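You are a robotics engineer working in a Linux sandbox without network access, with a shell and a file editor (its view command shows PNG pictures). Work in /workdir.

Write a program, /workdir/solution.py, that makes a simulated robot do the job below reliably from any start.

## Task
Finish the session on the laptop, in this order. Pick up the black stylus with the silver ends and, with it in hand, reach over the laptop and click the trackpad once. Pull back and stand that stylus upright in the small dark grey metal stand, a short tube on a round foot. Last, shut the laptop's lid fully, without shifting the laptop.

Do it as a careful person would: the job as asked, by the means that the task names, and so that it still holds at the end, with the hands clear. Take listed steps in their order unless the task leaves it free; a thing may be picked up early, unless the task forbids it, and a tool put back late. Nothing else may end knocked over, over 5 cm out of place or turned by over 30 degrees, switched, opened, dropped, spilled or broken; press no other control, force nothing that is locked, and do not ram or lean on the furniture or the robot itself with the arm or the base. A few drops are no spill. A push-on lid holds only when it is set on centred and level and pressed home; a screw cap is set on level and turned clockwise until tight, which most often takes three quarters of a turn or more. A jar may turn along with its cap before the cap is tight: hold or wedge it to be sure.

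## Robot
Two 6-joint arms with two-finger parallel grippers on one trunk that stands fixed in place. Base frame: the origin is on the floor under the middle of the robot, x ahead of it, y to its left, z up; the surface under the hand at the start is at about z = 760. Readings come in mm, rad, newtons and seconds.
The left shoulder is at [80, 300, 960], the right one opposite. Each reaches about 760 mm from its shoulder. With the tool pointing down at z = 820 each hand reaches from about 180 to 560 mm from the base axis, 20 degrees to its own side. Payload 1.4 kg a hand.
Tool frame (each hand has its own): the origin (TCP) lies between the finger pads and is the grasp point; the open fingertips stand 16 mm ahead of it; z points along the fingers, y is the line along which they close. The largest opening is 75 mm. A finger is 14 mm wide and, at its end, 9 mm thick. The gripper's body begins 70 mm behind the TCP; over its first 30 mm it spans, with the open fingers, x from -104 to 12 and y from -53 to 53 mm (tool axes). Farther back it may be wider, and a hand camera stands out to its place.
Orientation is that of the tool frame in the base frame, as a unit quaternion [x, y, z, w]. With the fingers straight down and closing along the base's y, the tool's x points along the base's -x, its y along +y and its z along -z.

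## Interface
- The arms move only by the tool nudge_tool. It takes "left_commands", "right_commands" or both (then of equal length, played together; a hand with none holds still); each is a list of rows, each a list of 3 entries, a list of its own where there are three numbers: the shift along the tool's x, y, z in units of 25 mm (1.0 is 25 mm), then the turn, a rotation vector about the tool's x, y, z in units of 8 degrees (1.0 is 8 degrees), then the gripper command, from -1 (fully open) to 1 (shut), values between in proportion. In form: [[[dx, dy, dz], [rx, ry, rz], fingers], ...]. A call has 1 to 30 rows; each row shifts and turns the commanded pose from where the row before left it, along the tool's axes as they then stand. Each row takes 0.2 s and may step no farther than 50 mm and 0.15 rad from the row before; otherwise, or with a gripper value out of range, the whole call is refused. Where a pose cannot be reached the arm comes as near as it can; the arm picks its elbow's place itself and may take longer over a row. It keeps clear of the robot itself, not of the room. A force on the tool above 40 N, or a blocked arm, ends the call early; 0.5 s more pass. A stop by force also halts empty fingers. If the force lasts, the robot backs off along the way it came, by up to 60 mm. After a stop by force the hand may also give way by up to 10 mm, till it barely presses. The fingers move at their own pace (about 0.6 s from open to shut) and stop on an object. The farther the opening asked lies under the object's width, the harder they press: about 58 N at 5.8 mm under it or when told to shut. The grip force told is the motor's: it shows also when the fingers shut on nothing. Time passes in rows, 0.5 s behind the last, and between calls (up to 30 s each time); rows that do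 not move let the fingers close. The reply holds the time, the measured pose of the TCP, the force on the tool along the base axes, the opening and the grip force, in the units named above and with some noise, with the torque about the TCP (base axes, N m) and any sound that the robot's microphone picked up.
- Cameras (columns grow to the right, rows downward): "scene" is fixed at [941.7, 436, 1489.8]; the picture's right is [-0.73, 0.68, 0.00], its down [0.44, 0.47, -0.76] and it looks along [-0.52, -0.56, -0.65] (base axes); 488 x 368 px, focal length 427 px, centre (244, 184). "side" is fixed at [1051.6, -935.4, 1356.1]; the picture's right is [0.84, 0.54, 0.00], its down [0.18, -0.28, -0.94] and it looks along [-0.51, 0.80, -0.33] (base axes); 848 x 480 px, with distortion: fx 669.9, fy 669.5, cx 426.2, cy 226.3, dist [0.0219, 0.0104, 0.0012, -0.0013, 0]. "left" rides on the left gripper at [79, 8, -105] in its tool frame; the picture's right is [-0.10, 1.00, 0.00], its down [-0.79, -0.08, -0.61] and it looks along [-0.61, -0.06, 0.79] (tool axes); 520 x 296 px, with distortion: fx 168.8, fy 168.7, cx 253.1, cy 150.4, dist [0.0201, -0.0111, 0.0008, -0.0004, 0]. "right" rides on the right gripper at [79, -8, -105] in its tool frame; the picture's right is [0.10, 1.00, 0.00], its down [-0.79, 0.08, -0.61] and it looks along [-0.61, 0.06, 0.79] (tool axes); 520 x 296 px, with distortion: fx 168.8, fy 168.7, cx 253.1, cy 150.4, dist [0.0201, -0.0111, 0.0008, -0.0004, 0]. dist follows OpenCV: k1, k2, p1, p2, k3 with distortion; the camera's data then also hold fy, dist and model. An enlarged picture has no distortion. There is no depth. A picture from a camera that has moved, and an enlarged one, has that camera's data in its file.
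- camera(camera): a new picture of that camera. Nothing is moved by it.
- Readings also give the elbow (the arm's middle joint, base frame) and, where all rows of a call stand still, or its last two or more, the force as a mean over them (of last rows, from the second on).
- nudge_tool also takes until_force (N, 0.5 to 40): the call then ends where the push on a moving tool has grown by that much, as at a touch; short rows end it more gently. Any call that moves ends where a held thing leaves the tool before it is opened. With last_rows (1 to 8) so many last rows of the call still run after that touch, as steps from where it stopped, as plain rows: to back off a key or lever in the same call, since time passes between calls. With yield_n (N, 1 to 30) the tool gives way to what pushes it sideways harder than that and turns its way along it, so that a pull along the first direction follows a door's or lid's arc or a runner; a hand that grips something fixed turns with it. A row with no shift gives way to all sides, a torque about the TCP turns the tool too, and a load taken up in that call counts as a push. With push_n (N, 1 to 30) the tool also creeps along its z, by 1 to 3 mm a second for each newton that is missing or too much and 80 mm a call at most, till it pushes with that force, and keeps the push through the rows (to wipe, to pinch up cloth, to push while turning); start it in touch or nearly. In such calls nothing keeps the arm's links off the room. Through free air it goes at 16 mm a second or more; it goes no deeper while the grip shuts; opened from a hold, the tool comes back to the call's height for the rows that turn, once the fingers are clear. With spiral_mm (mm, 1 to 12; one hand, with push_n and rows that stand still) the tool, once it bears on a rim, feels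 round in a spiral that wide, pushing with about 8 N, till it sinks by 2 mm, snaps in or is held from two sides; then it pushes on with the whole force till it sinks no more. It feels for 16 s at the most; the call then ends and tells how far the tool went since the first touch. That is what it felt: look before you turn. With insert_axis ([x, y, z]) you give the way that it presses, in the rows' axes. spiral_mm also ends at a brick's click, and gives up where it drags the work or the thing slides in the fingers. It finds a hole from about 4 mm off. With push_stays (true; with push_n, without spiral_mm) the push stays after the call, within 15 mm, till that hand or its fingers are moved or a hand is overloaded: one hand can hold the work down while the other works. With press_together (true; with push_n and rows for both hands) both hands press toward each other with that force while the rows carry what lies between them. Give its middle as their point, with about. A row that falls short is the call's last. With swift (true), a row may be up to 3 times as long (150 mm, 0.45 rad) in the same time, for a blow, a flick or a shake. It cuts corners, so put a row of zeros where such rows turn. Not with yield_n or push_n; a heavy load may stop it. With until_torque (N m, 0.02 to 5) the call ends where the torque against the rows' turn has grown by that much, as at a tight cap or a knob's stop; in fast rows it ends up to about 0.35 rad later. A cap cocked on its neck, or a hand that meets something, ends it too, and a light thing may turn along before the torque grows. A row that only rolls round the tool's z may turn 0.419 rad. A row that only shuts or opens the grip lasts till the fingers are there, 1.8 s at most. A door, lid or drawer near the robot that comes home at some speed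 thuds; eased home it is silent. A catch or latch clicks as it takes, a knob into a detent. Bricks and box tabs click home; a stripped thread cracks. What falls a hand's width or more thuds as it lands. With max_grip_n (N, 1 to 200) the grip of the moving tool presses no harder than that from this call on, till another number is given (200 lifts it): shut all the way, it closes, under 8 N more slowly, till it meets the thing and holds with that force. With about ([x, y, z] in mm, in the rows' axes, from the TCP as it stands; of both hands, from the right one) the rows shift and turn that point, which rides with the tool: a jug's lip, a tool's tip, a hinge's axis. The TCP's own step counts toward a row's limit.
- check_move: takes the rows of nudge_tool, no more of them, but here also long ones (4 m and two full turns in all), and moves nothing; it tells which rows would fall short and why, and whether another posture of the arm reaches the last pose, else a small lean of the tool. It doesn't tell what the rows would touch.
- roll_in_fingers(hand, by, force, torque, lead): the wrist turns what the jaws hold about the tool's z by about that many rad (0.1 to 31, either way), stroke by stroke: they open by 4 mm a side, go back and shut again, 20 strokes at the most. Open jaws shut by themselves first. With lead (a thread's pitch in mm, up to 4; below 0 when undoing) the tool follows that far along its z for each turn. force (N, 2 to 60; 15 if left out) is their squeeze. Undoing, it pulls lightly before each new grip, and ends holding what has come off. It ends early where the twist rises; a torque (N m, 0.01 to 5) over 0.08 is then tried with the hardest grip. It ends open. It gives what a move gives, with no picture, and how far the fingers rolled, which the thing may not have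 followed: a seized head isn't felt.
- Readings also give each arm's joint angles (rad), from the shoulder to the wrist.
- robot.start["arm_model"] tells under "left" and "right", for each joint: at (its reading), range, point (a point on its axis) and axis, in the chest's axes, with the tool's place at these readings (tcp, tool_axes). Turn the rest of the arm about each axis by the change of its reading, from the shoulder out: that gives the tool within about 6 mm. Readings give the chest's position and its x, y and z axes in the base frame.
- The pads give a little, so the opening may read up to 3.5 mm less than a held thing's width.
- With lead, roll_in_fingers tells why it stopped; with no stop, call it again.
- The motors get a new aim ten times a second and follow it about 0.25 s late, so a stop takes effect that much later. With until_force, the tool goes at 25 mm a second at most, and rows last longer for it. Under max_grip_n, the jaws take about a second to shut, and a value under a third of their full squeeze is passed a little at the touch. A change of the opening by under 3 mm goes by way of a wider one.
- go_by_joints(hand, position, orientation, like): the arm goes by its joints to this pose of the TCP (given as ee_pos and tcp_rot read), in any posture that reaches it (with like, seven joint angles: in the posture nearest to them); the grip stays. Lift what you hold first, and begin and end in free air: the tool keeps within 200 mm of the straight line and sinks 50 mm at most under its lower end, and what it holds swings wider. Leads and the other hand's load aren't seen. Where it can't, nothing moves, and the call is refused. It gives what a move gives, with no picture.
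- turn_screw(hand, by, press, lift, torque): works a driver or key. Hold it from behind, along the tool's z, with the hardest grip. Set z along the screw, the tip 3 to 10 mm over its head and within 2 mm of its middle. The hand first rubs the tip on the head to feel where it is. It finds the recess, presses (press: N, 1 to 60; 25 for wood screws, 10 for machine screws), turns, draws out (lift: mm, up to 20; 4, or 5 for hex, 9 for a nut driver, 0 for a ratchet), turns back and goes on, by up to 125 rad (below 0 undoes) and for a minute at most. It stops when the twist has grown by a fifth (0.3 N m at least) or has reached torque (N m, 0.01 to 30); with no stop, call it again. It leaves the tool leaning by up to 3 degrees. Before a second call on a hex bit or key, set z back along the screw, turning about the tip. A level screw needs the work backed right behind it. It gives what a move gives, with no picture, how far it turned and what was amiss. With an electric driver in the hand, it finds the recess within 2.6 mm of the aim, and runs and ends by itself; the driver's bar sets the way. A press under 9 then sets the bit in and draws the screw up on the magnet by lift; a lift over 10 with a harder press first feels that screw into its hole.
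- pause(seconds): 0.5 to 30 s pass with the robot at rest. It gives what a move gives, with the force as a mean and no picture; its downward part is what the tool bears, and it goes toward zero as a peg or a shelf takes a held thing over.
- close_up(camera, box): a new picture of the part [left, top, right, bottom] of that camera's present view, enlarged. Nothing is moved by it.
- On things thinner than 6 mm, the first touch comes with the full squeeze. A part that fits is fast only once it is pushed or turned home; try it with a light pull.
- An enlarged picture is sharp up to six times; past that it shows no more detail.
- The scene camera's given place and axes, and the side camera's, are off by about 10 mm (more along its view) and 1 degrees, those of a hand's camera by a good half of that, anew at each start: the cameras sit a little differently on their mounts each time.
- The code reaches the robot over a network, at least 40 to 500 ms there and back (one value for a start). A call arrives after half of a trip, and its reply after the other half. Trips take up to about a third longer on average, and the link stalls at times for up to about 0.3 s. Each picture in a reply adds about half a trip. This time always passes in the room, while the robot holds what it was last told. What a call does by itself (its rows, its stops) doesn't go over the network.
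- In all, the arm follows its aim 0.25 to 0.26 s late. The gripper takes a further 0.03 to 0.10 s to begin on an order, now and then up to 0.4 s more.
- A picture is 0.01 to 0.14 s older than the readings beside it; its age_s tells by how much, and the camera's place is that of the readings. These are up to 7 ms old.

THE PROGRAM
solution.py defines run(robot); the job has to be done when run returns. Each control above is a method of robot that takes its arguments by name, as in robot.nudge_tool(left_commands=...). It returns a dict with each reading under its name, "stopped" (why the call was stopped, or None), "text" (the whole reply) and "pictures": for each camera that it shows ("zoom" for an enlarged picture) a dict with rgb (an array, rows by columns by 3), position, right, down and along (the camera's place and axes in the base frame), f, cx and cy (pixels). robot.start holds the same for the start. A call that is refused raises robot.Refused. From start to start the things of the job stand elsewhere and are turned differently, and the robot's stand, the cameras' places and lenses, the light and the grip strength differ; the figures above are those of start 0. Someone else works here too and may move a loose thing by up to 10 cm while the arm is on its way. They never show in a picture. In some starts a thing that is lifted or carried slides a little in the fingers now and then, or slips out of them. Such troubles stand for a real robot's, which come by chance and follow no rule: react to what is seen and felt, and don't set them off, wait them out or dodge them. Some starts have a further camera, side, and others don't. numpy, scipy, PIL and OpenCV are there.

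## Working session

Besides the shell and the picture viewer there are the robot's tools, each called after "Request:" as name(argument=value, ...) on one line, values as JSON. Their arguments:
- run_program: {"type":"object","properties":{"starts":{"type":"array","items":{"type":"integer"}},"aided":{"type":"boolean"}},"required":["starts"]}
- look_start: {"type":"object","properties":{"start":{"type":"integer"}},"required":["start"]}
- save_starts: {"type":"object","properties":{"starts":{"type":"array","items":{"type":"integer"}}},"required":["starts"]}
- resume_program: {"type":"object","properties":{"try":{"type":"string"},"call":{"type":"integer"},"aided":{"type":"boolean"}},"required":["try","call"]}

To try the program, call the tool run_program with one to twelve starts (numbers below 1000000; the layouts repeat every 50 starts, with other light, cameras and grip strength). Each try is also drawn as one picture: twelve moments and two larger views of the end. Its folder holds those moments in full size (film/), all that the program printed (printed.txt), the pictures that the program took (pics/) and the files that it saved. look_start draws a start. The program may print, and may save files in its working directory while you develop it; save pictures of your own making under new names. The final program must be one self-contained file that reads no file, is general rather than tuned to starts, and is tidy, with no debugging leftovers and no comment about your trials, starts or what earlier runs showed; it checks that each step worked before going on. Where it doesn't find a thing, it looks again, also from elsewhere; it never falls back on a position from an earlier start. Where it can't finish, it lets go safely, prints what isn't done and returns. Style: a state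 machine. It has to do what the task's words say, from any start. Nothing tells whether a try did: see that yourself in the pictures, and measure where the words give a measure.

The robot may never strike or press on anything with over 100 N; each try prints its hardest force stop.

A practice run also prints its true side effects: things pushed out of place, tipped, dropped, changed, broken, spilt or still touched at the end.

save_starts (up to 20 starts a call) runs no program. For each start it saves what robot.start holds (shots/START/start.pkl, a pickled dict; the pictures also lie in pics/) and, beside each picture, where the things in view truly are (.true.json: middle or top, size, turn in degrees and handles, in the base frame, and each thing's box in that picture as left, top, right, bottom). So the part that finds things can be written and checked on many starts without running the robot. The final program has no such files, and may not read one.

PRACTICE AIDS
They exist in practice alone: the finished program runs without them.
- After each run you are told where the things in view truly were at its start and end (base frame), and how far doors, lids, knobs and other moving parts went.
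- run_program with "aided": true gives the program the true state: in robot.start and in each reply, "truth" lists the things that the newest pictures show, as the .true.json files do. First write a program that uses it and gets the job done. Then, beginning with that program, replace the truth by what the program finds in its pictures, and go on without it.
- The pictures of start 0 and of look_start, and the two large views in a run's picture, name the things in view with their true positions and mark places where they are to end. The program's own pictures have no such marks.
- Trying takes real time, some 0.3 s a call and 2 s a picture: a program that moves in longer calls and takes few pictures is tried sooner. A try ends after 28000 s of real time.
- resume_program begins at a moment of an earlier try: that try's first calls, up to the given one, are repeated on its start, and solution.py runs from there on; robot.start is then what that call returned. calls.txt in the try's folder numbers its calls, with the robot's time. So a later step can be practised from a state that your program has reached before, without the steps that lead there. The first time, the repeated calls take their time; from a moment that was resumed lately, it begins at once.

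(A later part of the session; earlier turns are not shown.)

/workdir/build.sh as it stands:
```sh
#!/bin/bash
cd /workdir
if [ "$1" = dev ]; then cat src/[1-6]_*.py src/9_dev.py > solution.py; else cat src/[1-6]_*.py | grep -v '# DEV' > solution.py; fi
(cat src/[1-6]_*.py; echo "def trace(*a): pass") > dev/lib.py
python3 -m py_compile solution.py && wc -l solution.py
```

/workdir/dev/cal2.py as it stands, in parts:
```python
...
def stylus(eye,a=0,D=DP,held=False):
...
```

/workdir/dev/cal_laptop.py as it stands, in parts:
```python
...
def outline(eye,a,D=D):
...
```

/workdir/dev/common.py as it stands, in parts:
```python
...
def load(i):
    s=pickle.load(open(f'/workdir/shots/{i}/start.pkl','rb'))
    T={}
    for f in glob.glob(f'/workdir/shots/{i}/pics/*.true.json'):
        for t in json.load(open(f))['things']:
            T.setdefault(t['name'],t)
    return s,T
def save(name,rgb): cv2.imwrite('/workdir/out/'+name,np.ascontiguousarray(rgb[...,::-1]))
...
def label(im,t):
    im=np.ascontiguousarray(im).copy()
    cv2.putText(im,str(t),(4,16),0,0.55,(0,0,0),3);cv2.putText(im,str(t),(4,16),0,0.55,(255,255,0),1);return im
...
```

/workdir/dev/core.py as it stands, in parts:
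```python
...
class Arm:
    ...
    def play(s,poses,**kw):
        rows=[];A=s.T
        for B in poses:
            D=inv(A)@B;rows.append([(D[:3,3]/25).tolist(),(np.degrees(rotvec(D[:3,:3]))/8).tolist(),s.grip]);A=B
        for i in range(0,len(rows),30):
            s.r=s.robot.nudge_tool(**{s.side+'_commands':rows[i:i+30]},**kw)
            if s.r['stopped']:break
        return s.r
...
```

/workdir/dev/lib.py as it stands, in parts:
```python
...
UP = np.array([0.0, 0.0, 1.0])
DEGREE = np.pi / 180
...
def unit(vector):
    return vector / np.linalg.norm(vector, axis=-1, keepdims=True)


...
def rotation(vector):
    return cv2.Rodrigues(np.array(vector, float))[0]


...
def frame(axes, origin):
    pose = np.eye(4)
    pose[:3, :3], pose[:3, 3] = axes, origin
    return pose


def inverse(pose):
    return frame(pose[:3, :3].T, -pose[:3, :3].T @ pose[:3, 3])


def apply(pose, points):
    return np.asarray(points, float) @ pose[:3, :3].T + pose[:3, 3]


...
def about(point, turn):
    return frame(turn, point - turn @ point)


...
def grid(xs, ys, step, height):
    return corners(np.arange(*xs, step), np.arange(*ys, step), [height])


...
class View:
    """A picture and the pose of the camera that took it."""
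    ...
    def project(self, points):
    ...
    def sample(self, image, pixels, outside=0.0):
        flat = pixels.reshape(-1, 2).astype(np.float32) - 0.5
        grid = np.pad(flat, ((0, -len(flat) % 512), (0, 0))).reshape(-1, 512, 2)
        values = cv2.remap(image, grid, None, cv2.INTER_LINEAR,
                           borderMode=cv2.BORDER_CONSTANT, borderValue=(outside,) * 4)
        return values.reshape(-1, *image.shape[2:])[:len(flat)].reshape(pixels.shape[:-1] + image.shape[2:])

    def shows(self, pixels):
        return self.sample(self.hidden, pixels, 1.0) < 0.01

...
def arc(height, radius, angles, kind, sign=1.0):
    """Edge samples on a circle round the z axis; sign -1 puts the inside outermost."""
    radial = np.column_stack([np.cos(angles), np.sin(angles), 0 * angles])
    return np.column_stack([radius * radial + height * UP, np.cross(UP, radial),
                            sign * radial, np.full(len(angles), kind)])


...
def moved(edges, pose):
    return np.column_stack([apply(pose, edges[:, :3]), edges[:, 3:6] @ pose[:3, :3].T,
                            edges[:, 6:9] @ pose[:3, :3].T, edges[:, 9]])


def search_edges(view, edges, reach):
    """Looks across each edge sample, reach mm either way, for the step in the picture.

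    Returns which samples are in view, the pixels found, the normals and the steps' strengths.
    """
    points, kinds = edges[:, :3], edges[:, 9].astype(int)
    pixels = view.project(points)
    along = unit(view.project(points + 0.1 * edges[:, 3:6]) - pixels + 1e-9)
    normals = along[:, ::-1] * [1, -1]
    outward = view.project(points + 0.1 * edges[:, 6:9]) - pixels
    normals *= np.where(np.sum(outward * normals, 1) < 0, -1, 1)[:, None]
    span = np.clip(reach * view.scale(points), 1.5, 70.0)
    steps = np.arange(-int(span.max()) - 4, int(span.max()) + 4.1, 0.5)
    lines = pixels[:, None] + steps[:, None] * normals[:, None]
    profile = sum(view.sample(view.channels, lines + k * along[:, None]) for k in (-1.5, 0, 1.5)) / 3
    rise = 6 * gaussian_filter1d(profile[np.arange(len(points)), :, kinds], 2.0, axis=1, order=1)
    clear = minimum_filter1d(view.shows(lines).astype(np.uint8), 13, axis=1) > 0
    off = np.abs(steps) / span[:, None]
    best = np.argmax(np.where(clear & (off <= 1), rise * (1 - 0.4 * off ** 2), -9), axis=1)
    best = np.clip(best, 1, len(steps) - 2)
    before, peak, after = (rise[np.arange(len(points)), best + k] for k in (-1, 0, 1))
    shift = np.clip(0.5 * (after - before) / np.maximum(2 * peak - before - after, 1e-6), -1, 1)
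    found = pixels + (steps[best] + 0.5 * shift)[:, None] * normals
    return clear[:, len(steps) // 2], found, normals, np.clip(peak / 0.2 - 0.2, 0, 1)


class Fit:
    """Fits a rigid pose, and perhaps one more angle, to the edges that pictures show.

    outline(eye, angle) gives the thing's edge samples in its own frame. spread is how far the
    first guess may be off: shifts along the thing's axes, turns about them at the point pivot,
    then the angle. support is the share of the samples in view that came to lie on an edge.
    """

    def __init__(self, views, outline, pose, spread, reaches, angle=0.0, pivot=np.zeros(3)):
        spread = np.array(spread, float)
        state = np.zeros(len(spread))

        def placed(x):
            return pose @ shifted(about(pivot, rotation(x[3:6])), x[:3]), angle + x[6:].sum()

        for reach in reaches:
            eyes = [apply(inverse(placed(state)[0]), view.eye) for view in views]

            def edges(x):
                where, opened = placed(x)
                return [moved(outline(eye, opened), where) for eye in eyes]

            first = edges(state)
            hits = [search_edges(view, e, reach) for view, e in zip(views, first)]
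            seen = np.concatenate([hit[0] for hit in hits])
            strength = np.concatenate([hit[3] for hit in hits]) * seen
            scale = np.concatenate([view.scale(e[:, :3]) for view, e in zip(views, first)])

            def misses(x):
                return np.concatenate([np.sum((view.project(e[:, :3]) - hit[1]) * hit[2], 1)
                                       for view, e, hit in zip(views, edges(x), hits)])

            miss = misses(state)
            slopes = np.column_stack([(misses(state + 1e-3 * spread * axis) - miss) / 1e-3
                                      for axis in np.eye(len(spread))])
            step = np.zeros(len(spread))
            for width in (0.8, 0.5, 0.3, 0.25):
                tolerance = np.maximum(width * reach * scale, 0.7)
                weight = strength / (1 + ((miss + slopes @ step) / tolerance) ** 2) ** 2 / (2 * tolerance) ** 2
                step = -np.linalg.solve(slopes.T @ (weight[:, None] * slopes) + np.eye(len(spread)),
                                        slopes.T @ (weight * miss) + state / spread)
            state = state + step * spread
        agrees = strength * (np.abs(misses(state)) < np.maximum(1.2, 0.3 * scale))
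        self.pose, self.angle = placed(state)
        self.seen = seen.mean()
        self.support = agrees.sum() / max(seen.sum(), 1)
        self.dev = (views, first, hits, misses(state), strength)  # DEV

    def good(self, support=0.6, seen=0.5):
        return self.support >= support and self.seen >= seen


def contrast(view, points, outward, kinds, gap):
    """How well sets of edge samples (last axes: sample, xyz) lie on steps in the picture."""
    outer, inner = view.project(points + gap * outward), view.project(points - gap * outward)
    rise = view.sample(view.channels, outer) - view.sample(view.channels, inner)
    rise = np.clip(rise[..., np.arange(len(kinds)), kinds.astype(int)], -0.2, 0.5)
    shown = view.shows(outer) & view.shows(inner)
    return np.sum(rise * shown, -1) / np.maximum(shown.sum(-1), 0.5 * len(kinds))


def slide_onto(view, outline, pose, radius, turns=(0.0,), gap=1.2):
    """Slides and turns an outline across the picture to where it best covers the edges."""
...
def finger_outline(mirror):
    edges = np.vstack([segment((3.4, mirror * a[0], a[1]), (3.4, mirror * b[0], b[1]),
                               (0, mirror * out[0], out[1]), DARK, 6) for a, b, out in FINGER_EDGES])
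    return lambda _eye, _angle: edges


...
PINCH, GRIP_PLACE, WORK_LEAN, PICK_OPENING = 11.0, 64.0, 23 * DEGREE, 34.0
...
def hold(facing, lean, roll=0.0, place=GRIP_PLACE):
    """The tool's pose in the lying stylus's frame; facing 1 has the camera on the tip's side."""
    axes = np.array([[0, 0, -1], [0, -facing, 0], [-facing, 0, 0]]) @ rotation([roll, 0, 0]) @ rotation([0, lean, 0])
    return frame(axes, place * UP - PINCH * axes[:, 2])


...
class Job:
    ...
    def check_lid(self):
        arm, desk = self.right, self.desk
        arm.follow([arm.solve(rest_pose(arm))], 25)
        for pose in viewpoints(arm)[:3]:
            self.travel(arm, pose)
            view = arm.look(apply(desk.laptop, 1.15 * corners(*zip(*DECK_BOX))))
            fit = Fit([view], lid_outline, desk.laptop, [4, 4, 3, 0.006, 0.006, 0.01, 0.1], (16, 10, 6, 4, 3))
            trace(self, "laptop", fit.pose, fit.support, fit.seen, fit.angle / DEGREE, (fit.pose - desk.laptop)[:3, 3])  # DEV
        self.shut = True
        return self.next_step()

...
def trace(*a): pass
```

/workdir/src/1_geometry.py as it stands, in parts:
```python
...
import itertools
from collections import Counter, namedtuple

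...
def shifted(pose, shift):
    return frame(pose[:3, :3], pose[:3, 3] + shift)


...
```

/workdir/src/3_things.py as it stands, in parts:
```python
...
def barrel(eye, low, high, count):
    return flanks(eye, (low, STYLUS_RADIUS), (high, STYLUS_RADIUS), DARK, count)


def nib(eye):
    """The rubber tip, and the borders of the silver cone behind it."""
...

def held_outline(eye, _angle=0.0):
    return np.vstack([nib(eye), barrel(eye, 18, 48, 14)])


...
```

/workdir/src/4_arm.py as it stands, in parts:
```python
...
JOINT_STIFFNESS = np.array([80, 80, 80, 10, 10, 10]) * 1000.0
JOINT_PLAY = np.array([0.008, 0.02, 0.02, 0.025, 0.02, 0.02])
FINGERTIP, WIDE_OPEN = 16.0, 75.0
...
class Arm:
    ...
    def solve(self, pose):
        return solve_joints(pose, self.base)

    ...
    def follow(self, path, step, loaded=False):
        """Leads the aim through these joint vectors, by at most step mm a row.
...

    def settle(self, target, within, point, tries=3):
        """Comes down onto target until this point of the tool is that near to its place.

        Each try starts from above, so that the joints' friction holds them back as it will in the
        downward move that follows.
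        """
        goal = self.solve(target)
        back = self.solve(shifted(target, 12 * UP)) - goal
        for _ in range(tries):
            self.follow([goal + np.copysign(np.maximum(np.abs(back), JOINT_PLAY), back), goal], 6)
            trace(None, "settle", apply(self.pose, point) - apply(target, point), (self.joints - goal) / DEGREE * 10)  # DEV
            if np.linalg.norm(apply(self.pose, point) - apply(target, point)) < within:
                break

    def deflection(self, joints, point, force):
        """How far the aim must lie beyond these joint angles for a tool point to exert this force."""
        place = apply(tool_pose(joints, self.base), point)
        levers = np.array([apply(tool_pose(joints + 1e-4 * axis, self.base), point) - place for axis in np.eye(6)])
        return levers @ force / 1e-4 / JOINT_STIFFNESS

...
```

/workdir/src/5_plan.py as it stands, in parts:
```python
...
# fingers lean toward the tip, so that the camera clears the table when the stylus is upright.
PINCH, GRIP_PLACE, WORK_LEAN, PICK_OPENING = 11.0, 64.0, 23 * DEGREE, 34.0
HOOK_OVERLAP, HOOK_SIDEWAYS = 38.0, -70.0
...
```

```bash
cd /workdir/dev; cat sheet.py common.py | head -70
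```

```text
import sys
from common import *
run=sorted(glob.glob('/workdir/runs/*'+sys.argv[1]+'*'))[-1]
L=pickle.load(open(run+'/log.pkl','rb'));idx=[int(a) for a in sys.argv[2:]]
n=min(4,len(idx)) if len(idx)!=6 else 3
save('a.png',grid([label(cv2.resize(L[i]['pic']['rgb'],(440,250),interpolation=cv2.INTER_AREA),f"{i} {L[i]['state']}") for i in idx],n))
import pickle,json,glob,os,numpy as np,cv2
def load(i):
    s=pickle.load(open(f'/workdir/shots/{i}/start.pkl','rb'))
    T={}
    for f in glob.glob(f'/workdir/shots/{i}/pics/*.true.json'):
        for t in json.load(open(f))['things']:
            T.setdefault(t['name'],t)
    return s,T
def save(name,rgb): cv2.imwrite('/workdir/out/'+name,np.ascontiguousarray(rgb[...,::-1]))
def grid(ims,n):
    h=max(i.shape[0] for i in ims);w=max(i.shape[1] for i in ims)
    r=(len(ims)+n-1)//n
    o=np.zeros((r*h,n*w,3),np.uint8)
    for k,i in enumerate(ims):
        o[k//n*h:k//n*h+i.shape[0],k%n*w:k%n*w+i.shape[1]]=i
    return o
def label(im,t):
    im=np.ascontiguousarray(im).copy()
    cv2.putText(im,str(t),(4,16),0,0.55,(0,0,0),3);cv2.putText(im,str(t),(4,16),0,0.55,(255,255,0),1);return im
def runpics(run):
    fs=sorted(glob.glob(f'/workdir/runs/{run}/pics/*.png'));o=[]
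    for f in fs:
        p=json.load(open(f[:-3]+'json'));p={k:(np.array(v) if isinstance(v,list) else v) for k,v in p.items()}
        p['rgb']=cv2.imread(f)[...,::-1].copy();p['name']=os.path.basename(f)[:-4];o.append(p)
    return o
def sheet(run,a=4,b=None,n=4,name='a.png',w=480):
    P=runpics(run)[a:b]
    save(name,grid([label(cv2.resize(p['rgb'],(w,int(p['rgb'].shape[0]*min(w/p['rgb'].shape[1],w*.57/p['rgb'].shape[0]))),interpolation=cv2.INTER_AREA),p['name']) for p in P],n))
def project(p,X):
    d=np.asarray(X,float)-p['position'];z=d@p['along'];x=d@p['right']/z;y=d@p['down']/z
    if 'dist' in p:
        k1,k2,p1,p2,k3=p['dist'];r=x*x+y*y;g=1+k1*r+k2*r*r
        x,y=x*g+2*p1*x*y+p2*(r+2*x*x),y*g+p1*(r+2*y*y)+2*p2*x*y
    return np.stack([p['cx']+p['f']*x,p['cy']+p.get('fy',p['f'])*y],-1)
def rect(p,o,a,b,ra,rb,s=1.):
    A,B=np.meshgrid(np.arange(*ra,1/s),np.arange(*rb,1/s));u=project(p,o+A[...,None]*np.array(a)+B[...,None]*np.array(b)).astype(np.float32)-.5
    return cv2.remap(p['rgb'],u[...,0],u[...,1],cv2.INTER_CUBIC)
```

```bash
cd /workdir/dev; cat > held_view.py <<'E'
import sys
from common import *
from lib import *
def draw(fit,s=1.0):
    views,first,hits,miss,strength=fit.dev
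    im=np.ascontiguousarray(np.clip(views[0].rgb,0,255).astype(np.uint8)); im=cv2.resize(im,None,fx=s,fy=s,interpolation=cv2.INTER_CUBIC)
    for p,n,m,st,ok in zip(hits[0][1],hits[0][2],miss,strength,hits[0][0]):
        if not ok: continue
        cv2.circle(im,tuple(np.round((p-.5)*s*16).astype(int).tolist()),24,(0,255,0) if st>.5 else (255,0,0),-1,cv2.LINE_AA,4)
        cv2.circle(im,tuple(np.round((p+m*n-.5)*s*16).astype(int).tolist()),14,(255,255,0),-1,cv2.LINE_AA,4)
    return im
def heldfit(l):
    view=View(l['pic'],l['T']@l['mount']);held=l['held']
    guess=slide_onto(view,held_outline,l['T']@held,10)
    pivot=(apply(inverse(held),PINCH*UP)@UP)*UP
    return Fit([view],held_outline,guess,[1.5,3,6,.03,.08,1e-4],(3,2,1.2,.8,.5),pivot=pivot)
if __name__=='__main__':
    ims=[]
    for a in sys.argv[1:]:
        r,i=a.split(':');L=pickle.load(open(sorted(glob.glob(f'/workdir/runs/*{r}'))[-1]+'/log.pkl','rb'));l=L[int(i)]
        f=heldfit(l);print(a,l['pic']['rgb'].shape,l['pic']['f'],f.support)
        im=draw(f,1.2);w=im.shape[1];ims.append(label(im[:,w//2-170:w//2+170],a))
    save('a.png',grid(ims,4))
E
python3 held_view.py 010_start12:23 010_start0:33 010_start1:18 009_start2:31
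```

```text
010_start12:23 (295, 520, 3) 547.8 0.6170212765957447
010_start0:33 (295, 520, 3) 547.4 1.0
010_start1:18 (295, 520, 3) 540.5 0.7021276595744681
009_start2:31 (295, 520, 3) 524.9 1.0Traceback (most recent call last):
  File "/workdir/dev/held_view.py", line 23, in <module>
    save('a.png',grid(ims,4))
                 ~~~~^^^^^^^
TypeError: grid() missing 2 required positional arguments: 'step' and 'height'
```

View /workdir/out/a.png

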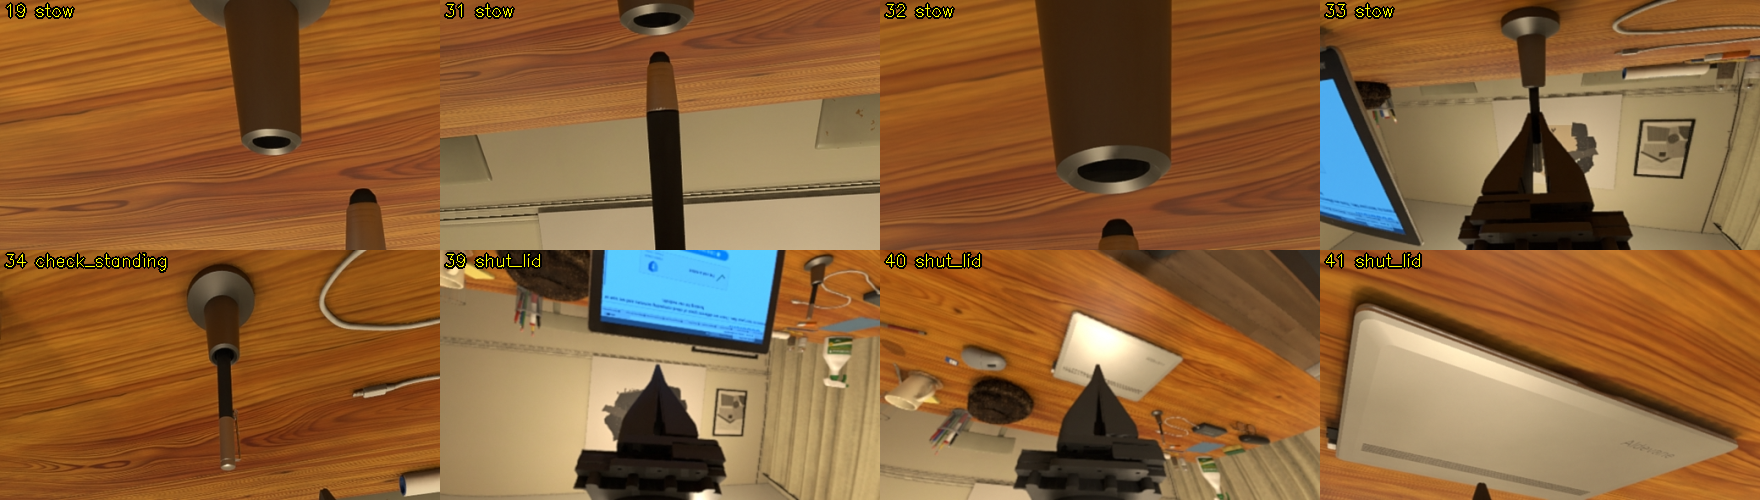

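```bash
cd /workdir/dev; sed -i 's/^from lib import \*/tiles=grid\nfrom lib import */; s/grid(ims,4)/tiles(ims,4)/' held_view.py; python3 held_view.py 010_start12:23 010_start0:33 010_start1:18 009_start2:31
```

```text
010_start12:23 (295, 520, 3) 547.8 0.6170212765957447
010_start0:33 (295, 520, 3) 547.4 1.0
010_start1:18 (295, 520, 3) 540.5 0.7021276595744681
009_start2:31 (295, 520, 3) 524.9 1.0
```

View /workdir/out/a.png

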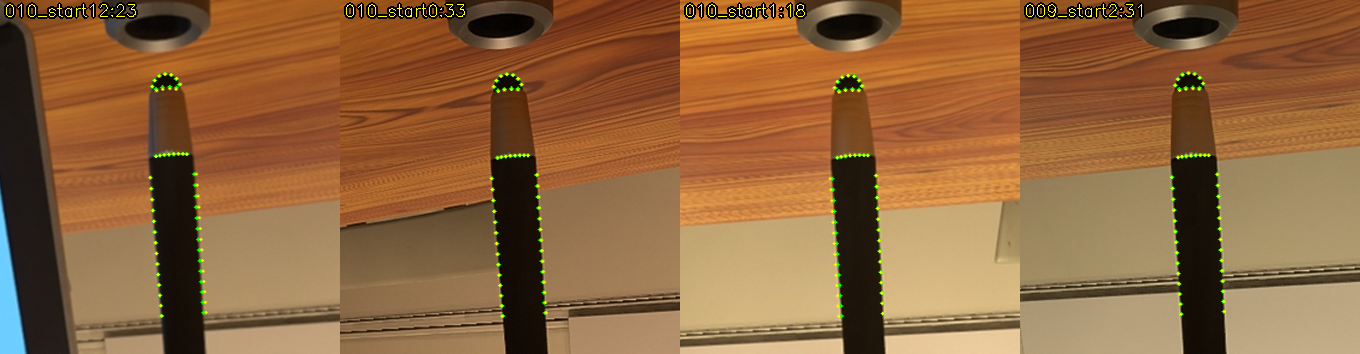

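```bash
cd /workdir/dev; cat > /tmp/hf.py <<'E'
import sys;sys.path.insert(0,'/workdir/dev')
from held_view import *
import lib
np.set_printoptions(precision=1,suppress=True,linewidth=200)
for rad in (4.75,4.68):
  lib.STYLUS_RADIUS=rad
  for r in ('009_start2','010_start0','010_start1','010_start12'):
    L=pickle.load(open('/workdir/runs/'+r+'/log.pkl','rb'));out=[]
    for i,l in enumerate(L):
        if l['held'] is None or l['cam']!='left' or l['state']!='stow' or not 480<l['pic']['f']<600: continue
        f=heldfit(l);view=f.dev[0][0]
        g=Fit([view],held_outline,f.pose,[15,3,6,.03,.3,1e-4],(1.2,.8,.5,.5),pivot=30*UP)
        h=inverse(l['T'])@g.pose;t=-h[0,3]/h[0,2]
        out.append([*h[:3,3],np.arctan2(-h[2,2],-h[0,2])/DEGREE,(h[:3,3]+t*h[:3,2])[2],g.support])
    o=np.array(out);print(rad,r,len(o),'tip,lean,pinch,support',o.mean(0),'sd',o.std(0),'mount',l['mount'][:3,3] if l['cam']=='left' else L[5]['mount'][:3,3])
E
python3 /tmp/hf.py
```

```text
4.75 009_start2 6 tip,lean,pinch,support [56.6  1.3 41.5 21.4 19.2  1. ] sd [0. 0. 0. 0. 0. 0.] mount [  77.1    6.5 -102.1]
4.75 010_start0 5 tip,lean,pinch,support [58.   0.6 43.  21.5 20.   1. ] sd [0.1 0.  0.1 0.3 0.1 0. ] mount [  78.6    5.8 -110.2]
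4.75 010_start1 2 tip,lean,pinch,support [57.5  1.1 45.2 21.3 22.8  0.9] sd [0.  0.  0.  0.1 0.  0. ] mount [  77.6    3.3 -109.5]
4.75 010_start12 3 tip,lean,pinch,support [58.1  1.  47.1 21.  24.8  0.9] sd [0.  0.  0.  0.1 0.1 0. ] mount [  80.4    8.4 -107.6]
4.68 009_start2 6 tip,lean,pinch,support [56.8  1.4 40.2 22.8 16.4  1. ] sd [0.  0.  0.  0.1 0.  0. ] mount [  77.1    6.5 -102.1]
4.68 010_start0 5 tip,lean,pinch,support [58.2  0.7 41.6 22.9 17.   1. ] sd [0.1 0.  0.1 0.3 0.1 0. ] mount [  78.6    5.8 -110.2]
4.68 010_start1 2 tip,lean,pinch,support [57.7  1.2 43.8 22.6 19.8  1. ] sd [0.  0.  0.1 0.1 0.  0. ] mount [  77.6    3.3 -109.5]
4.68 010_start12 3 tip,lean,pinch,support [58.3  1.1 45.8 22.4 21.7  0.9] sd [0.  0.  0.  0.1 0.1 0. ] mount [  80.4    8.4 -107.6]
```

```bash
cd /workdir; for d in runs/010_start0 runs/010_start12; do echo $d; grep -E " lid |TEXT" $d/trace.txt | cut -c1-150; done; cat dev/mock.py | head -40
```

```text
runs/010_start0
61 p20    TEXT None heard: click
126 p44 lid at [688.7 -223.1 985.7] F [8.4 0.7 5.2] true 95.70 [660.0, -150.0, 769.0]
127 p44 lid 88.06 at [654.5 -221.6 984.5] F [5.2 -0.7 3.1] true 87.60 [660.0, -150.0, 769.0]
128 p44 lid 76.05 at [592.5 -223.6 970.3] F [-2.8 0.4 1.8] true 71.50 [660.0, -150.0, 769.0]
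129 p44 lid 64.04 at [546.1 -229.3 952.3] F [-0.7 -1.0 0.1] true 57.50 [660.0, -150.0, 769.0]
130 p44 lid 52.04 at [507.7 -231.7 923.6] F [8.5 1.3 4.2] true 44.20 [660.0, -150.0, 769.0]
131 p44 lid 40.03 at [475.9 -232.9 898.6] F [6.1 0.7 -0.4] true 33.20 [660.0, -150.0, 769.0]
132 p44 lid 28.02 at [451.7 -232.9 867.9] F [7.6 0.5 0.3] true 22.80 [660.0, -150.0, 769.0]
133 p44 lid 16.01 at [433.4 -233.7 834.8] F [3.8 0.1 0.3] true 13.40 [660.0, -150.0, 769.0]
134 p44    TEXT None heard: click
134 p44 lid 0 [445.8 -225.0 791.8] at [412.3 -235.8 780.7] F [-3.5 -1.5 2.7] true -0.00 [660.0, -150.0, 769.0]
runs/010_start12
61 p17    TEXT None heard: click
108 p34 lid at [661.3 -99.0 983.1] F [3.4 1.9 2.3] true 95.70 [610.0, -50.0, 769.0]
109 p34 lid 87.05 at [621.0 -102.0 980.5] F [1.5 1.1 1.3] true 86.10 [610.0, -50.0, 769.0]
110 p34 lid 75.18 at [567.8 -107.5 967.6] F [-0.6 -1.3 -0.7] true 73.10 [610.0, -50.0, 769.0]
111 p34 lid 63.31 at [527.0 -112.6 954.5] F [-8.9 -3.9 -3.5] true 62.00 [610.0, -50.0, 769.0]
112 p34 lid 51.44 at [490.7 -114.6 928.3] F [11.8 4.9 2.9] true 48.00 [610.0, -50.0, 769.0]
113 p34 lid 39.57 at [458.8 -117.8 899.4] F [5.2 1.9 0.8] true 35.00 [610.0, -50.0, 769.0]
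114 p34 lid 27.70 at [435.9 -119.2 868.4] F [5.4 1.1 -0.7] true 23.70 [610.0, -50.0, 769.0]
115 p34 lid 15.83 at [418.6 -119.8 836.9] F [4.2 2.1 -0.1] true 13.40 [610.0, -50.0, 769.0]
116 p34    TEXT None heard: click
116 p34 lid 0 [422.0 -108.6 791.8] at [407.5 -121.9 789.4] F [2.0 1.2 6.8] true -0.00 [610.0, -50.0, 769.0]
"""dry run for syntax/name errors only: kinematic robot, stale pictures"""
import sys,runpy,os
from common import *
from lib import frame,rotation,Rotation,camera_pose,inverse
class Fake:
    class Refused(Exception):pass
    def __init__(s,i):
        s.start,_=load(i);s.start['truth']=json.load(open(f'/workdir/shots/{i}/pics/000_scene.true.json'))['things'];s.r=dict(s.start)
        s.m={k:inverse(s.T(k))@camera_pose(s.start['pictures'][k]) for k in('left','right')}
    def T(s,side): return frame(Rotation.from_quat(s.r[side+'_tcp_rot']).as_matrix(),s.r[side+'_ee_pos'])
    def nudge_tool(s,**k):
        r=dict(s.r)
        for side in('left','right'):
            T=s.T(side);rows=k.get(side+'_commands',[]);assert len(rows)<=30
            for d,w,g in rows:
                d=np.array(d)*25;w=np.radians(np.array(w)*8);assert np.linalg.norm(d)<=50 and np.linalg.norm(w)<=.15 and abs(g)<=1
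                T=T@frame(rotation(w),d);r[side+'_opening']=max(7.6,(1-g)*37.5)
            r[side+'_ee_pos']=T[:3,3].tolist();r[side+'_tcp_rot']=Rotation.from_matrix(T[:3,:3]).as_quat().tolist()
        r['text']='heard: click';s.r=r;return r
    def pause(s,seconds):return s.r
    def pic(s,c):
        if c in('scene','side'):return s.start['pictures'][c]
        P=s.T(c)@s.m[c];return dict(s.start['pictures'][c],position=P[:3,3],right=P[:3,0],down=P[:3,1],along=P[:3,2])
    def camera(s,camera):return dict(text='',stopped=None,pictures={camera:s.pic(camera)})
    def close_up(s,camera,box):return dict(text='',stopped=None,pictures={'zoom':s.pic(camera)})
if __name__=='__main__':
    os.chdir('/tmp');import importlib.util as U
    sp=U.spec_from_file_location('sol','/workdir/solution.py');M=U.module_from_spec(sp);sp.loader.exec_module(M)
    i=int(sys.argv[1]);_,T=load(i)
    lap=M.on_table(*T['laptop lid']['pivot'][:2]);sd=T['stylus stand'];stand=M.on_table(*sd.get('top',sd.get('centre'))[:2])
    sty=M.lying_stylus(np.array([*T['stylus']['centre'][:2],764.75]),T['stylus']['yaw']*M.DEGREE)
    # run the real code, then replace its findings
    F=M.Fit.__init__
    def init(s,views,outline,pose,spread,reaches,angle=0.,pivot=np.zeros(3)):
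        F(s,views,outline,pose,spread,reaches[:1],angle,pivot);s.pose,s.angle,s.support,s.seen=pose,angle,1.,1.
    M.Fit.__init__=init
    def wrap(name,res):
        f=getattr(M,name);setattr(M,name,lambda *a,**k:(f(*a,**k),res(*a,**k))[1])
    wrap('slide_onto',lambda v,o,p,*a,**k:p);wrap('stylus_guesses',lambda *a:[sty]);wrap('stand_guesses',lambda *a:[stand])
    wrap('find_laptop',lambda v:M.fit_laptop(v,lap,M.LID_OPEN,.1))
```

```bash
cd /workdir; python3 - <<'E'
import re
def sub(path, old, new, count=1):
    s=open(path).read()
    assert s.count(old)>=1, (path, old)
    open(path,'w').write(s.replace(old,new,count))

sub('src/1_geometry.py','from collections import Counter, namedtuple','from collections import Counter')

# held outline with a free edge bleed
sub('src/3_things.py','''def held_outline(eye, _angle=0.0):
    return np.vstack([nib(eye), barrel(eye, 18, 48, 14)])
''','''def held_outline(eye, bleed):
    """The front part of the stylus. Blur makes black things look thinner, by bleed mm a side."""
    edges = np.vstack([nib(eye), barrel(eye, 18, 48, 14)])
    edges[:, :3] -= bleed * edges[:, 6:9]
    return edges
''')

sub('src/4_arm.py','JOINT_PLAY = np.array([0.008, 0.02, 0.02, 0.025, 0.02, 0.02])','JOINT_PLAY = np.array([0.015, 0.05, 0.035, 0.035, 0.03, 0.03])')
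s=open('src/4_arm.py').read()
a=s.index('    def settle(');b=s.index('    def deflection(')
s=s[:a]+'''    def settle(self, target, point, within, tries=3, way=UP):
        """Comes down onto target, against way, until this point of the tool is that near its place.

        A joint sticks until its aim has crossed its play. So each try starts from well above, and
        friction holds all joints back just as it will in the downward move that follows.
        """
        goal = self.solve(target)
        back = self.solve(shifted(target, 36 * way)) - goal
        back = np.copysign(np.maximum(np.abs(back), JOINT_PLAY), back)
        for _ in range(tries):
            lifted = self.joints + np.minimum(goal + back - self.joints, 0) * [0, 1, 0, 0, 0, 0]
            self.follow([lifted, goal + back, goal], 8)
            trace(None, "settle", apply(self.pose, point) - apply(target, point), (self.joints - goal) / DEGREE * 10)  # DEV
            if np.linalg.norm(apply(self.pose, point) - apply(target, point)) < within:
                break

'''+s[b:]
open('src/4_arm.py','w').write(s)
sub('src/5_plan.py','PICK_OPENING = 11.0,','PICK_OPENING = 14.0,')
E
grep -n "angle" src/2_vision.py
```

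```text
70:def arc(height, radius, angles, kind, sign=1.0):
72:    radial = np.column_stack([np.cos(angles), np.sin(angles), 0 * angles])
74:                            sign * radial, np.full(len(angles), kind)])
118:    """Fits a rigid pose, and perhaps one more angle, to the edges that pictures show.
120:    outline(eye, angle) gives the thing's edge samples in its own frame. spread is how far the
122:    then the angle. support is the share of the samples in view that came to lie on an edge.
125:    def __init__(self, views, outline, pose, spread, reaches, angle=0.0, pivot=np.zeros(3)):
130:            return pose @ shifted(about(pivot, rotation(x[3:6])), x[:3]), angle + x[6:].sum()
160:        self.pose, self.angle = placed(state)
```

```bash
cd /workdir; python3 - <<'E'
import re
s=open('src/2_vision.py').read()
a=s.index('class Fit:');b=s.index('def contrast(')
s=s[:a]+'''class Fit:
    """Fits a thing's pose, and perhaps one more number, to the edges that a view shows.

    outline(eye, extra) gives the thing's edge samples in its own frame. spread is how far the
    first guess may be off: shifts along the thing's axes, turns about them at the point pivot,
    then the extra number. Each round seeks the edges within the next of reaches. seen is the
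    share of the samples that are in view, support the share of those that lie on an edge.
    """

    def __init__(self, view, outline, pose, spread, reaches, extra=0.0, pivot=(0.0, 0.0, 0.0)):
        spread = np.array(spread, float)
        state = np.zeros(len(spread))

        def placed(x):
            return pose @ shifted(about(np.array(pivot), rotation(x[3:6])), x[:3]), extra + x[6:].sum()

        def edges(x):
            where, number = placed(x)
            return moved(outline(eye, number), where)

        def misses(x):
            return np.sum((view.project(edges(x)[:, :3]) - found) * normals, 1)

        for reach in reaches:
            eye = apply(inverse(placed(state)[0]), view.eye)
            seen, found, normals, strength = search_edges(view, edges(state), reach)
            scale, miss = view.scale(edges(state)[:, :3]), misses(state)
            slopes = np.column_stack([(misses(state + 1e-3 * spread * axis) - miss) / 1e-3
                                      for axis in np.eye(len(spread))])
            step = np.zeros(len(spread))
            for width in (0.8, 0.5, 0.3, 0.25):
                tolerance = np.maximum(width * reach * scale, 0.7)
                weight = strength / (1 + ((miss + slopes @ step) / tolerance) ** 2) ** 2 / (2 * tolerance) ** 2
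                step = -np.linalg.solve(slopes.T @ (weight[:, None] * slopes) + np.eye(len(spread)),
                                        slopes.T @ (weight * miss) + state / spread)
            state = state + step * spread
        agrees = strength * (np.abs(misses(state)) < np.maximum(1.2, 0.3 * scale))
        self.pose, self.extra = placed(state)
        self.seen = seen.mean()
        self.support = agrees.sum() / max(seen.sum(), 1)
        self.dev = (view, seen, found, normals, misses(state), strength)  # DEV

    def good(self, support, seen):
        return self.support >= support and self.seen >= seen


'''+s[b:]
s=s.replace('''    return clear[:, len(steps) // 2], found, normals, np.clip(peak / 0.2 - 0.2, 0, 1)''','''    seen = clear[:, len(steps) // 2]
    return seen, found, normals, seen * np.clip(peak / 0.2 - 0.2, 0, 1)''')
s=s.replace('''def arc(height, radius, angles, kind, sign=1.0):
    """Edge samples on a circle round the z axis; sign -1 puts the inside outermost."""''','''def arc(height, radius, angles, kind):
    """Edge samples on a circle round the z axis."""''').replace('''np.cross(UP, radial),
                            sign * radial, np.full(len(angles), kind)])''','''np.cross(UP, radial), radial, np.full(len(angles), kind)])''')
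s=s.replace('''        grid = np.pad(flat, ((0, -len(flat) % 512), (0, 0))).reshape(-1, 512, 2)
        values = cv2.remap(image, grid, None,''','''        table = np.pad(flat, ((0, -len(flat) % 512), (0, 0))).reshape(-1, 512, 2)
        values = cv2.remap(image, table, None,''')
open('src/2_vision.py','w').write(s)
for f in ('3_things','4_arm','6_job','9_dev'):
    p=f'src/{f}.py';s=open(p).read()
    s=s.replace('Fit([view],','Fit(view,').replace('fit.angle','fit.extra').replace('_angle=0.0','_extra=0.0').replace('lambda _eye, _angle','lambda _eye, _extra')
    open(p,'w').write(s)
s=open('dev/mock.py').read()
s=s.replace("s.pose,s.angle,","s.pose,s.extra,");open('dev/mock.py','w').write(s)
E
cat > dev/held_view.py <<'E'
import sys
from common import *
tiles=grid
from lib import *
def draw(fit,s=1.0):
    view,seen,found,normals,miss,strength=fit.dev
    im=np.ascontiguousarray(np.clip(view.rgb,0,255).astype(np.uint8)); im=cv2.resize(im,None,fx=s,fy=s,interpolation=cv2.INTER_CUBIC)
    for p,n,m,st,ok in zip(found,normals,miss,strength,seen):
        if not ok: continue
        cv2.circle(im,tuple(np.round((p-.5)*s*16).astype(int).tolist()),24,(0,255,0) if st>.5 else (255,0,0),-1,cv2.LINE_AA,4)
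        cv2.circle(im,tuple(np.round((p+m*n-.5)*s*16).astype(int).tolist()),14,(255,255,0),-1,cv2.LINE_AA,4)
    return im
def getlog(r): return pickle.load(open(sorted(glob.glob(f'/workdir/runs/*{r}'))[-1]+'/log.pkl','rb'))
E
./build.sh dev; cat > /tmp/hf.py <<'E'
import sys;sys.path.insert(0,'/workdir/dev')
from held_view import *
np.set_printoptions(precision=2,suppress=True,linewidth=200)
for r in ('009_start2','010_start0','010_start1','010_start12'):
    L=getlog(r)
    for state in ('pick_up','click','stow'):
      out=[]
      for i,l in enumerate(L):
        if l['held'] is None or l['cam']!='left' or l['state']!=state or not 480<l['pic']['f']<600: continue
        view=View(l['pic'],l['T']@l['mount']);held=inverse(hold(1,WORK_LEAN))
        guess=slide_onto(view,held_outline,l['T']@held,10)
        h=inverse(l['T'])@guess;t=-h[0,3]/h[0,2];p=h[:3,3]+t*h[:3,2]
        sight=unit(p-l['mount'][:3,3]);h=shifted(h,sight*(PINCH-p[2])/sight[2]);t=-h[0,3]/h[0,2]
        g=Fit(view,held_outline,l['T']@h,[.3,3,6,.03,.1,.3],(3,2,1.2,.8,.5),0.15,pivot=t*UP)
        h=inverse(l['T'])@g.pose;t=-h[0,3]/h[0,2]
        out.append([*h[:3,3],np.arctan2(-h[2,2],-h[0,2])/DEGREE,(h[:3,3]+t*h[:3,2])[2],g.extra,g.support])
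      o=np.array(out);print(r,state,len(o),'tip,lean,pinch,bleed,support',o.mean(0),'sd',o.std(0)[2:4])
E
python3 /tmp/hf.py
```

```text
1363 solution.py
009_start2 pick_up 1 tip,lean,pinch,bleed,support [56.95  1.67 39.58 24.28 13.9   0.15  0.96] sd [0. 0.]
009_start2 click 1 tip,lean,pinch,bleed,support [56.92  1.12 39.38 24.14 13.88  0.15  0.69] sd [0. 0.]
009_start2 stow 6 tip,lean,pinch,bleed,support [57.03  1.37 39.2  23.89 13.93  0.15  1.  ] sd [0.02 0.02]
010_start0 pick_up 1 tip,lean,pinch,bleed,support [58.36  1.55 40.81 24.71 13.94  0.15  0.96] sd [0. 0.]
010_start0 click 1 tip,lean,pinch,bleed,support [58.33  1.21 40.56 24.51 13.97  0.15  0.79] sd [0. 0.]
010_start0 stow 5 tip,lean,pinch,bleed,support [58.49  0.71 40.18 24.14 13.97  0.15  0.99] sd [0.13 0.13]
010_start1 pick_up 1 tip,lean,pinch,bleed,support [57.92  1.85 41.87 25.75 13.93  0.15  1.  ] sd [0. 0.]
010_start1 click 1 tip,lean,pinch,bleed,support [57.97  1.47 41.35 25.3  13.95  0.15  0.7 ] sd [0. 0.]
010_start1 stow 2 tip,lean,pinch,bleed,support [58.04  1.17 41.3  25.2  13.98  0.15  1.  ] sd [0.02 0.02]
010_start12 pick_up 1 tip,lean,pinch,bleed,support [58.87  1.36 42.77 26.06 13.99  0.15  1.  ] sd [0. 0.]
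010_start12 click 1 tip,lean,pinch,bleed,support [59.13  1.28 41.61 25.03 14.    0.15  0.58] sd [0. 0.]
010_start12 stow 3 tip,lean,pinch,bleed,support [58.98  1.21 42.11 25.47 14.01  0.15  1.  ] sd [0.03 0.03]
```

```bash
cd /workdir; sed -i 's/\[.3,3,6,.03,.1,.3\]/[.3,3,6,.03,.1,1e-4,.3]/' /tmp/hf.py; python3 /tmp/hf.py
```

```text
009_start2 pick_up 1 tip,lean,pinch,bleed,support [56.78  1.65 39.89 24.57 13.92  0.08  1.  ] sd [0. 0.]
009_start2 click 1 tip,lean,pinch,bleed,support [56.91  1.1  39.39 24.15 13.88  0.14  0.69] sd [0. 0.]
009_start2 stow 6 tip,lean,pinch,bleed,support [57.01  1.38 39.23 23.92 13.95  0.12  1.  ] sd [0.02 0.02]
010_start0 pick_up 1 tip,lean,pinch,bleed,support [58.17  1.54 41.18 25.07 13.97  0.09  1.  ] sd [0. 0.]
010_start0 click 1 tip,lean,pinch,bleed,support [58.33  1.23 40.49 24.45 13.97  0.12  0.77] sd [0. 0.]
010_start0 stow 5 tip,lean,pinch,bleed,support [58.46  0.71 40.23 24.18 13.98  0.13  0.99] sd [0.11 0.1 ]
010_start1 pick_up 1 tip,lean,pinch,bleed,support [57.86  1.84 41.99 25.87 13.94  0.13  1.  ] sd [0. 0.]
010_start1 click 1 tip,lean,pinch,bleed,support [57.98  1.44 41.31 25.26 13.95  0.15  0.71] sd [0. 0.]
010_start1 stow 2 tip,lean,pinch,bleed,support [58.08  1.18 41.24 25.15 13.97  0.18  1.  ] sd [0.04 0.04]
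010_start12 pick_up 1 tip,lean,pinch,bleed,support [58.98  1.38 42.56 25.86 13.98  0.19  0.94] sd [0. 0.]
010_start12 click 1 tip,lean,pinch,bleed,support [59.07  1.28 41.84 25.23 14.    0.19  0.57] sd [0. 0.]
010_start12 stow 3 tip,lean,pinch,bleed,support [59.    1.23 42.17 25.52 14.    0.22  1.  ] sd [0.03 0.03]
```

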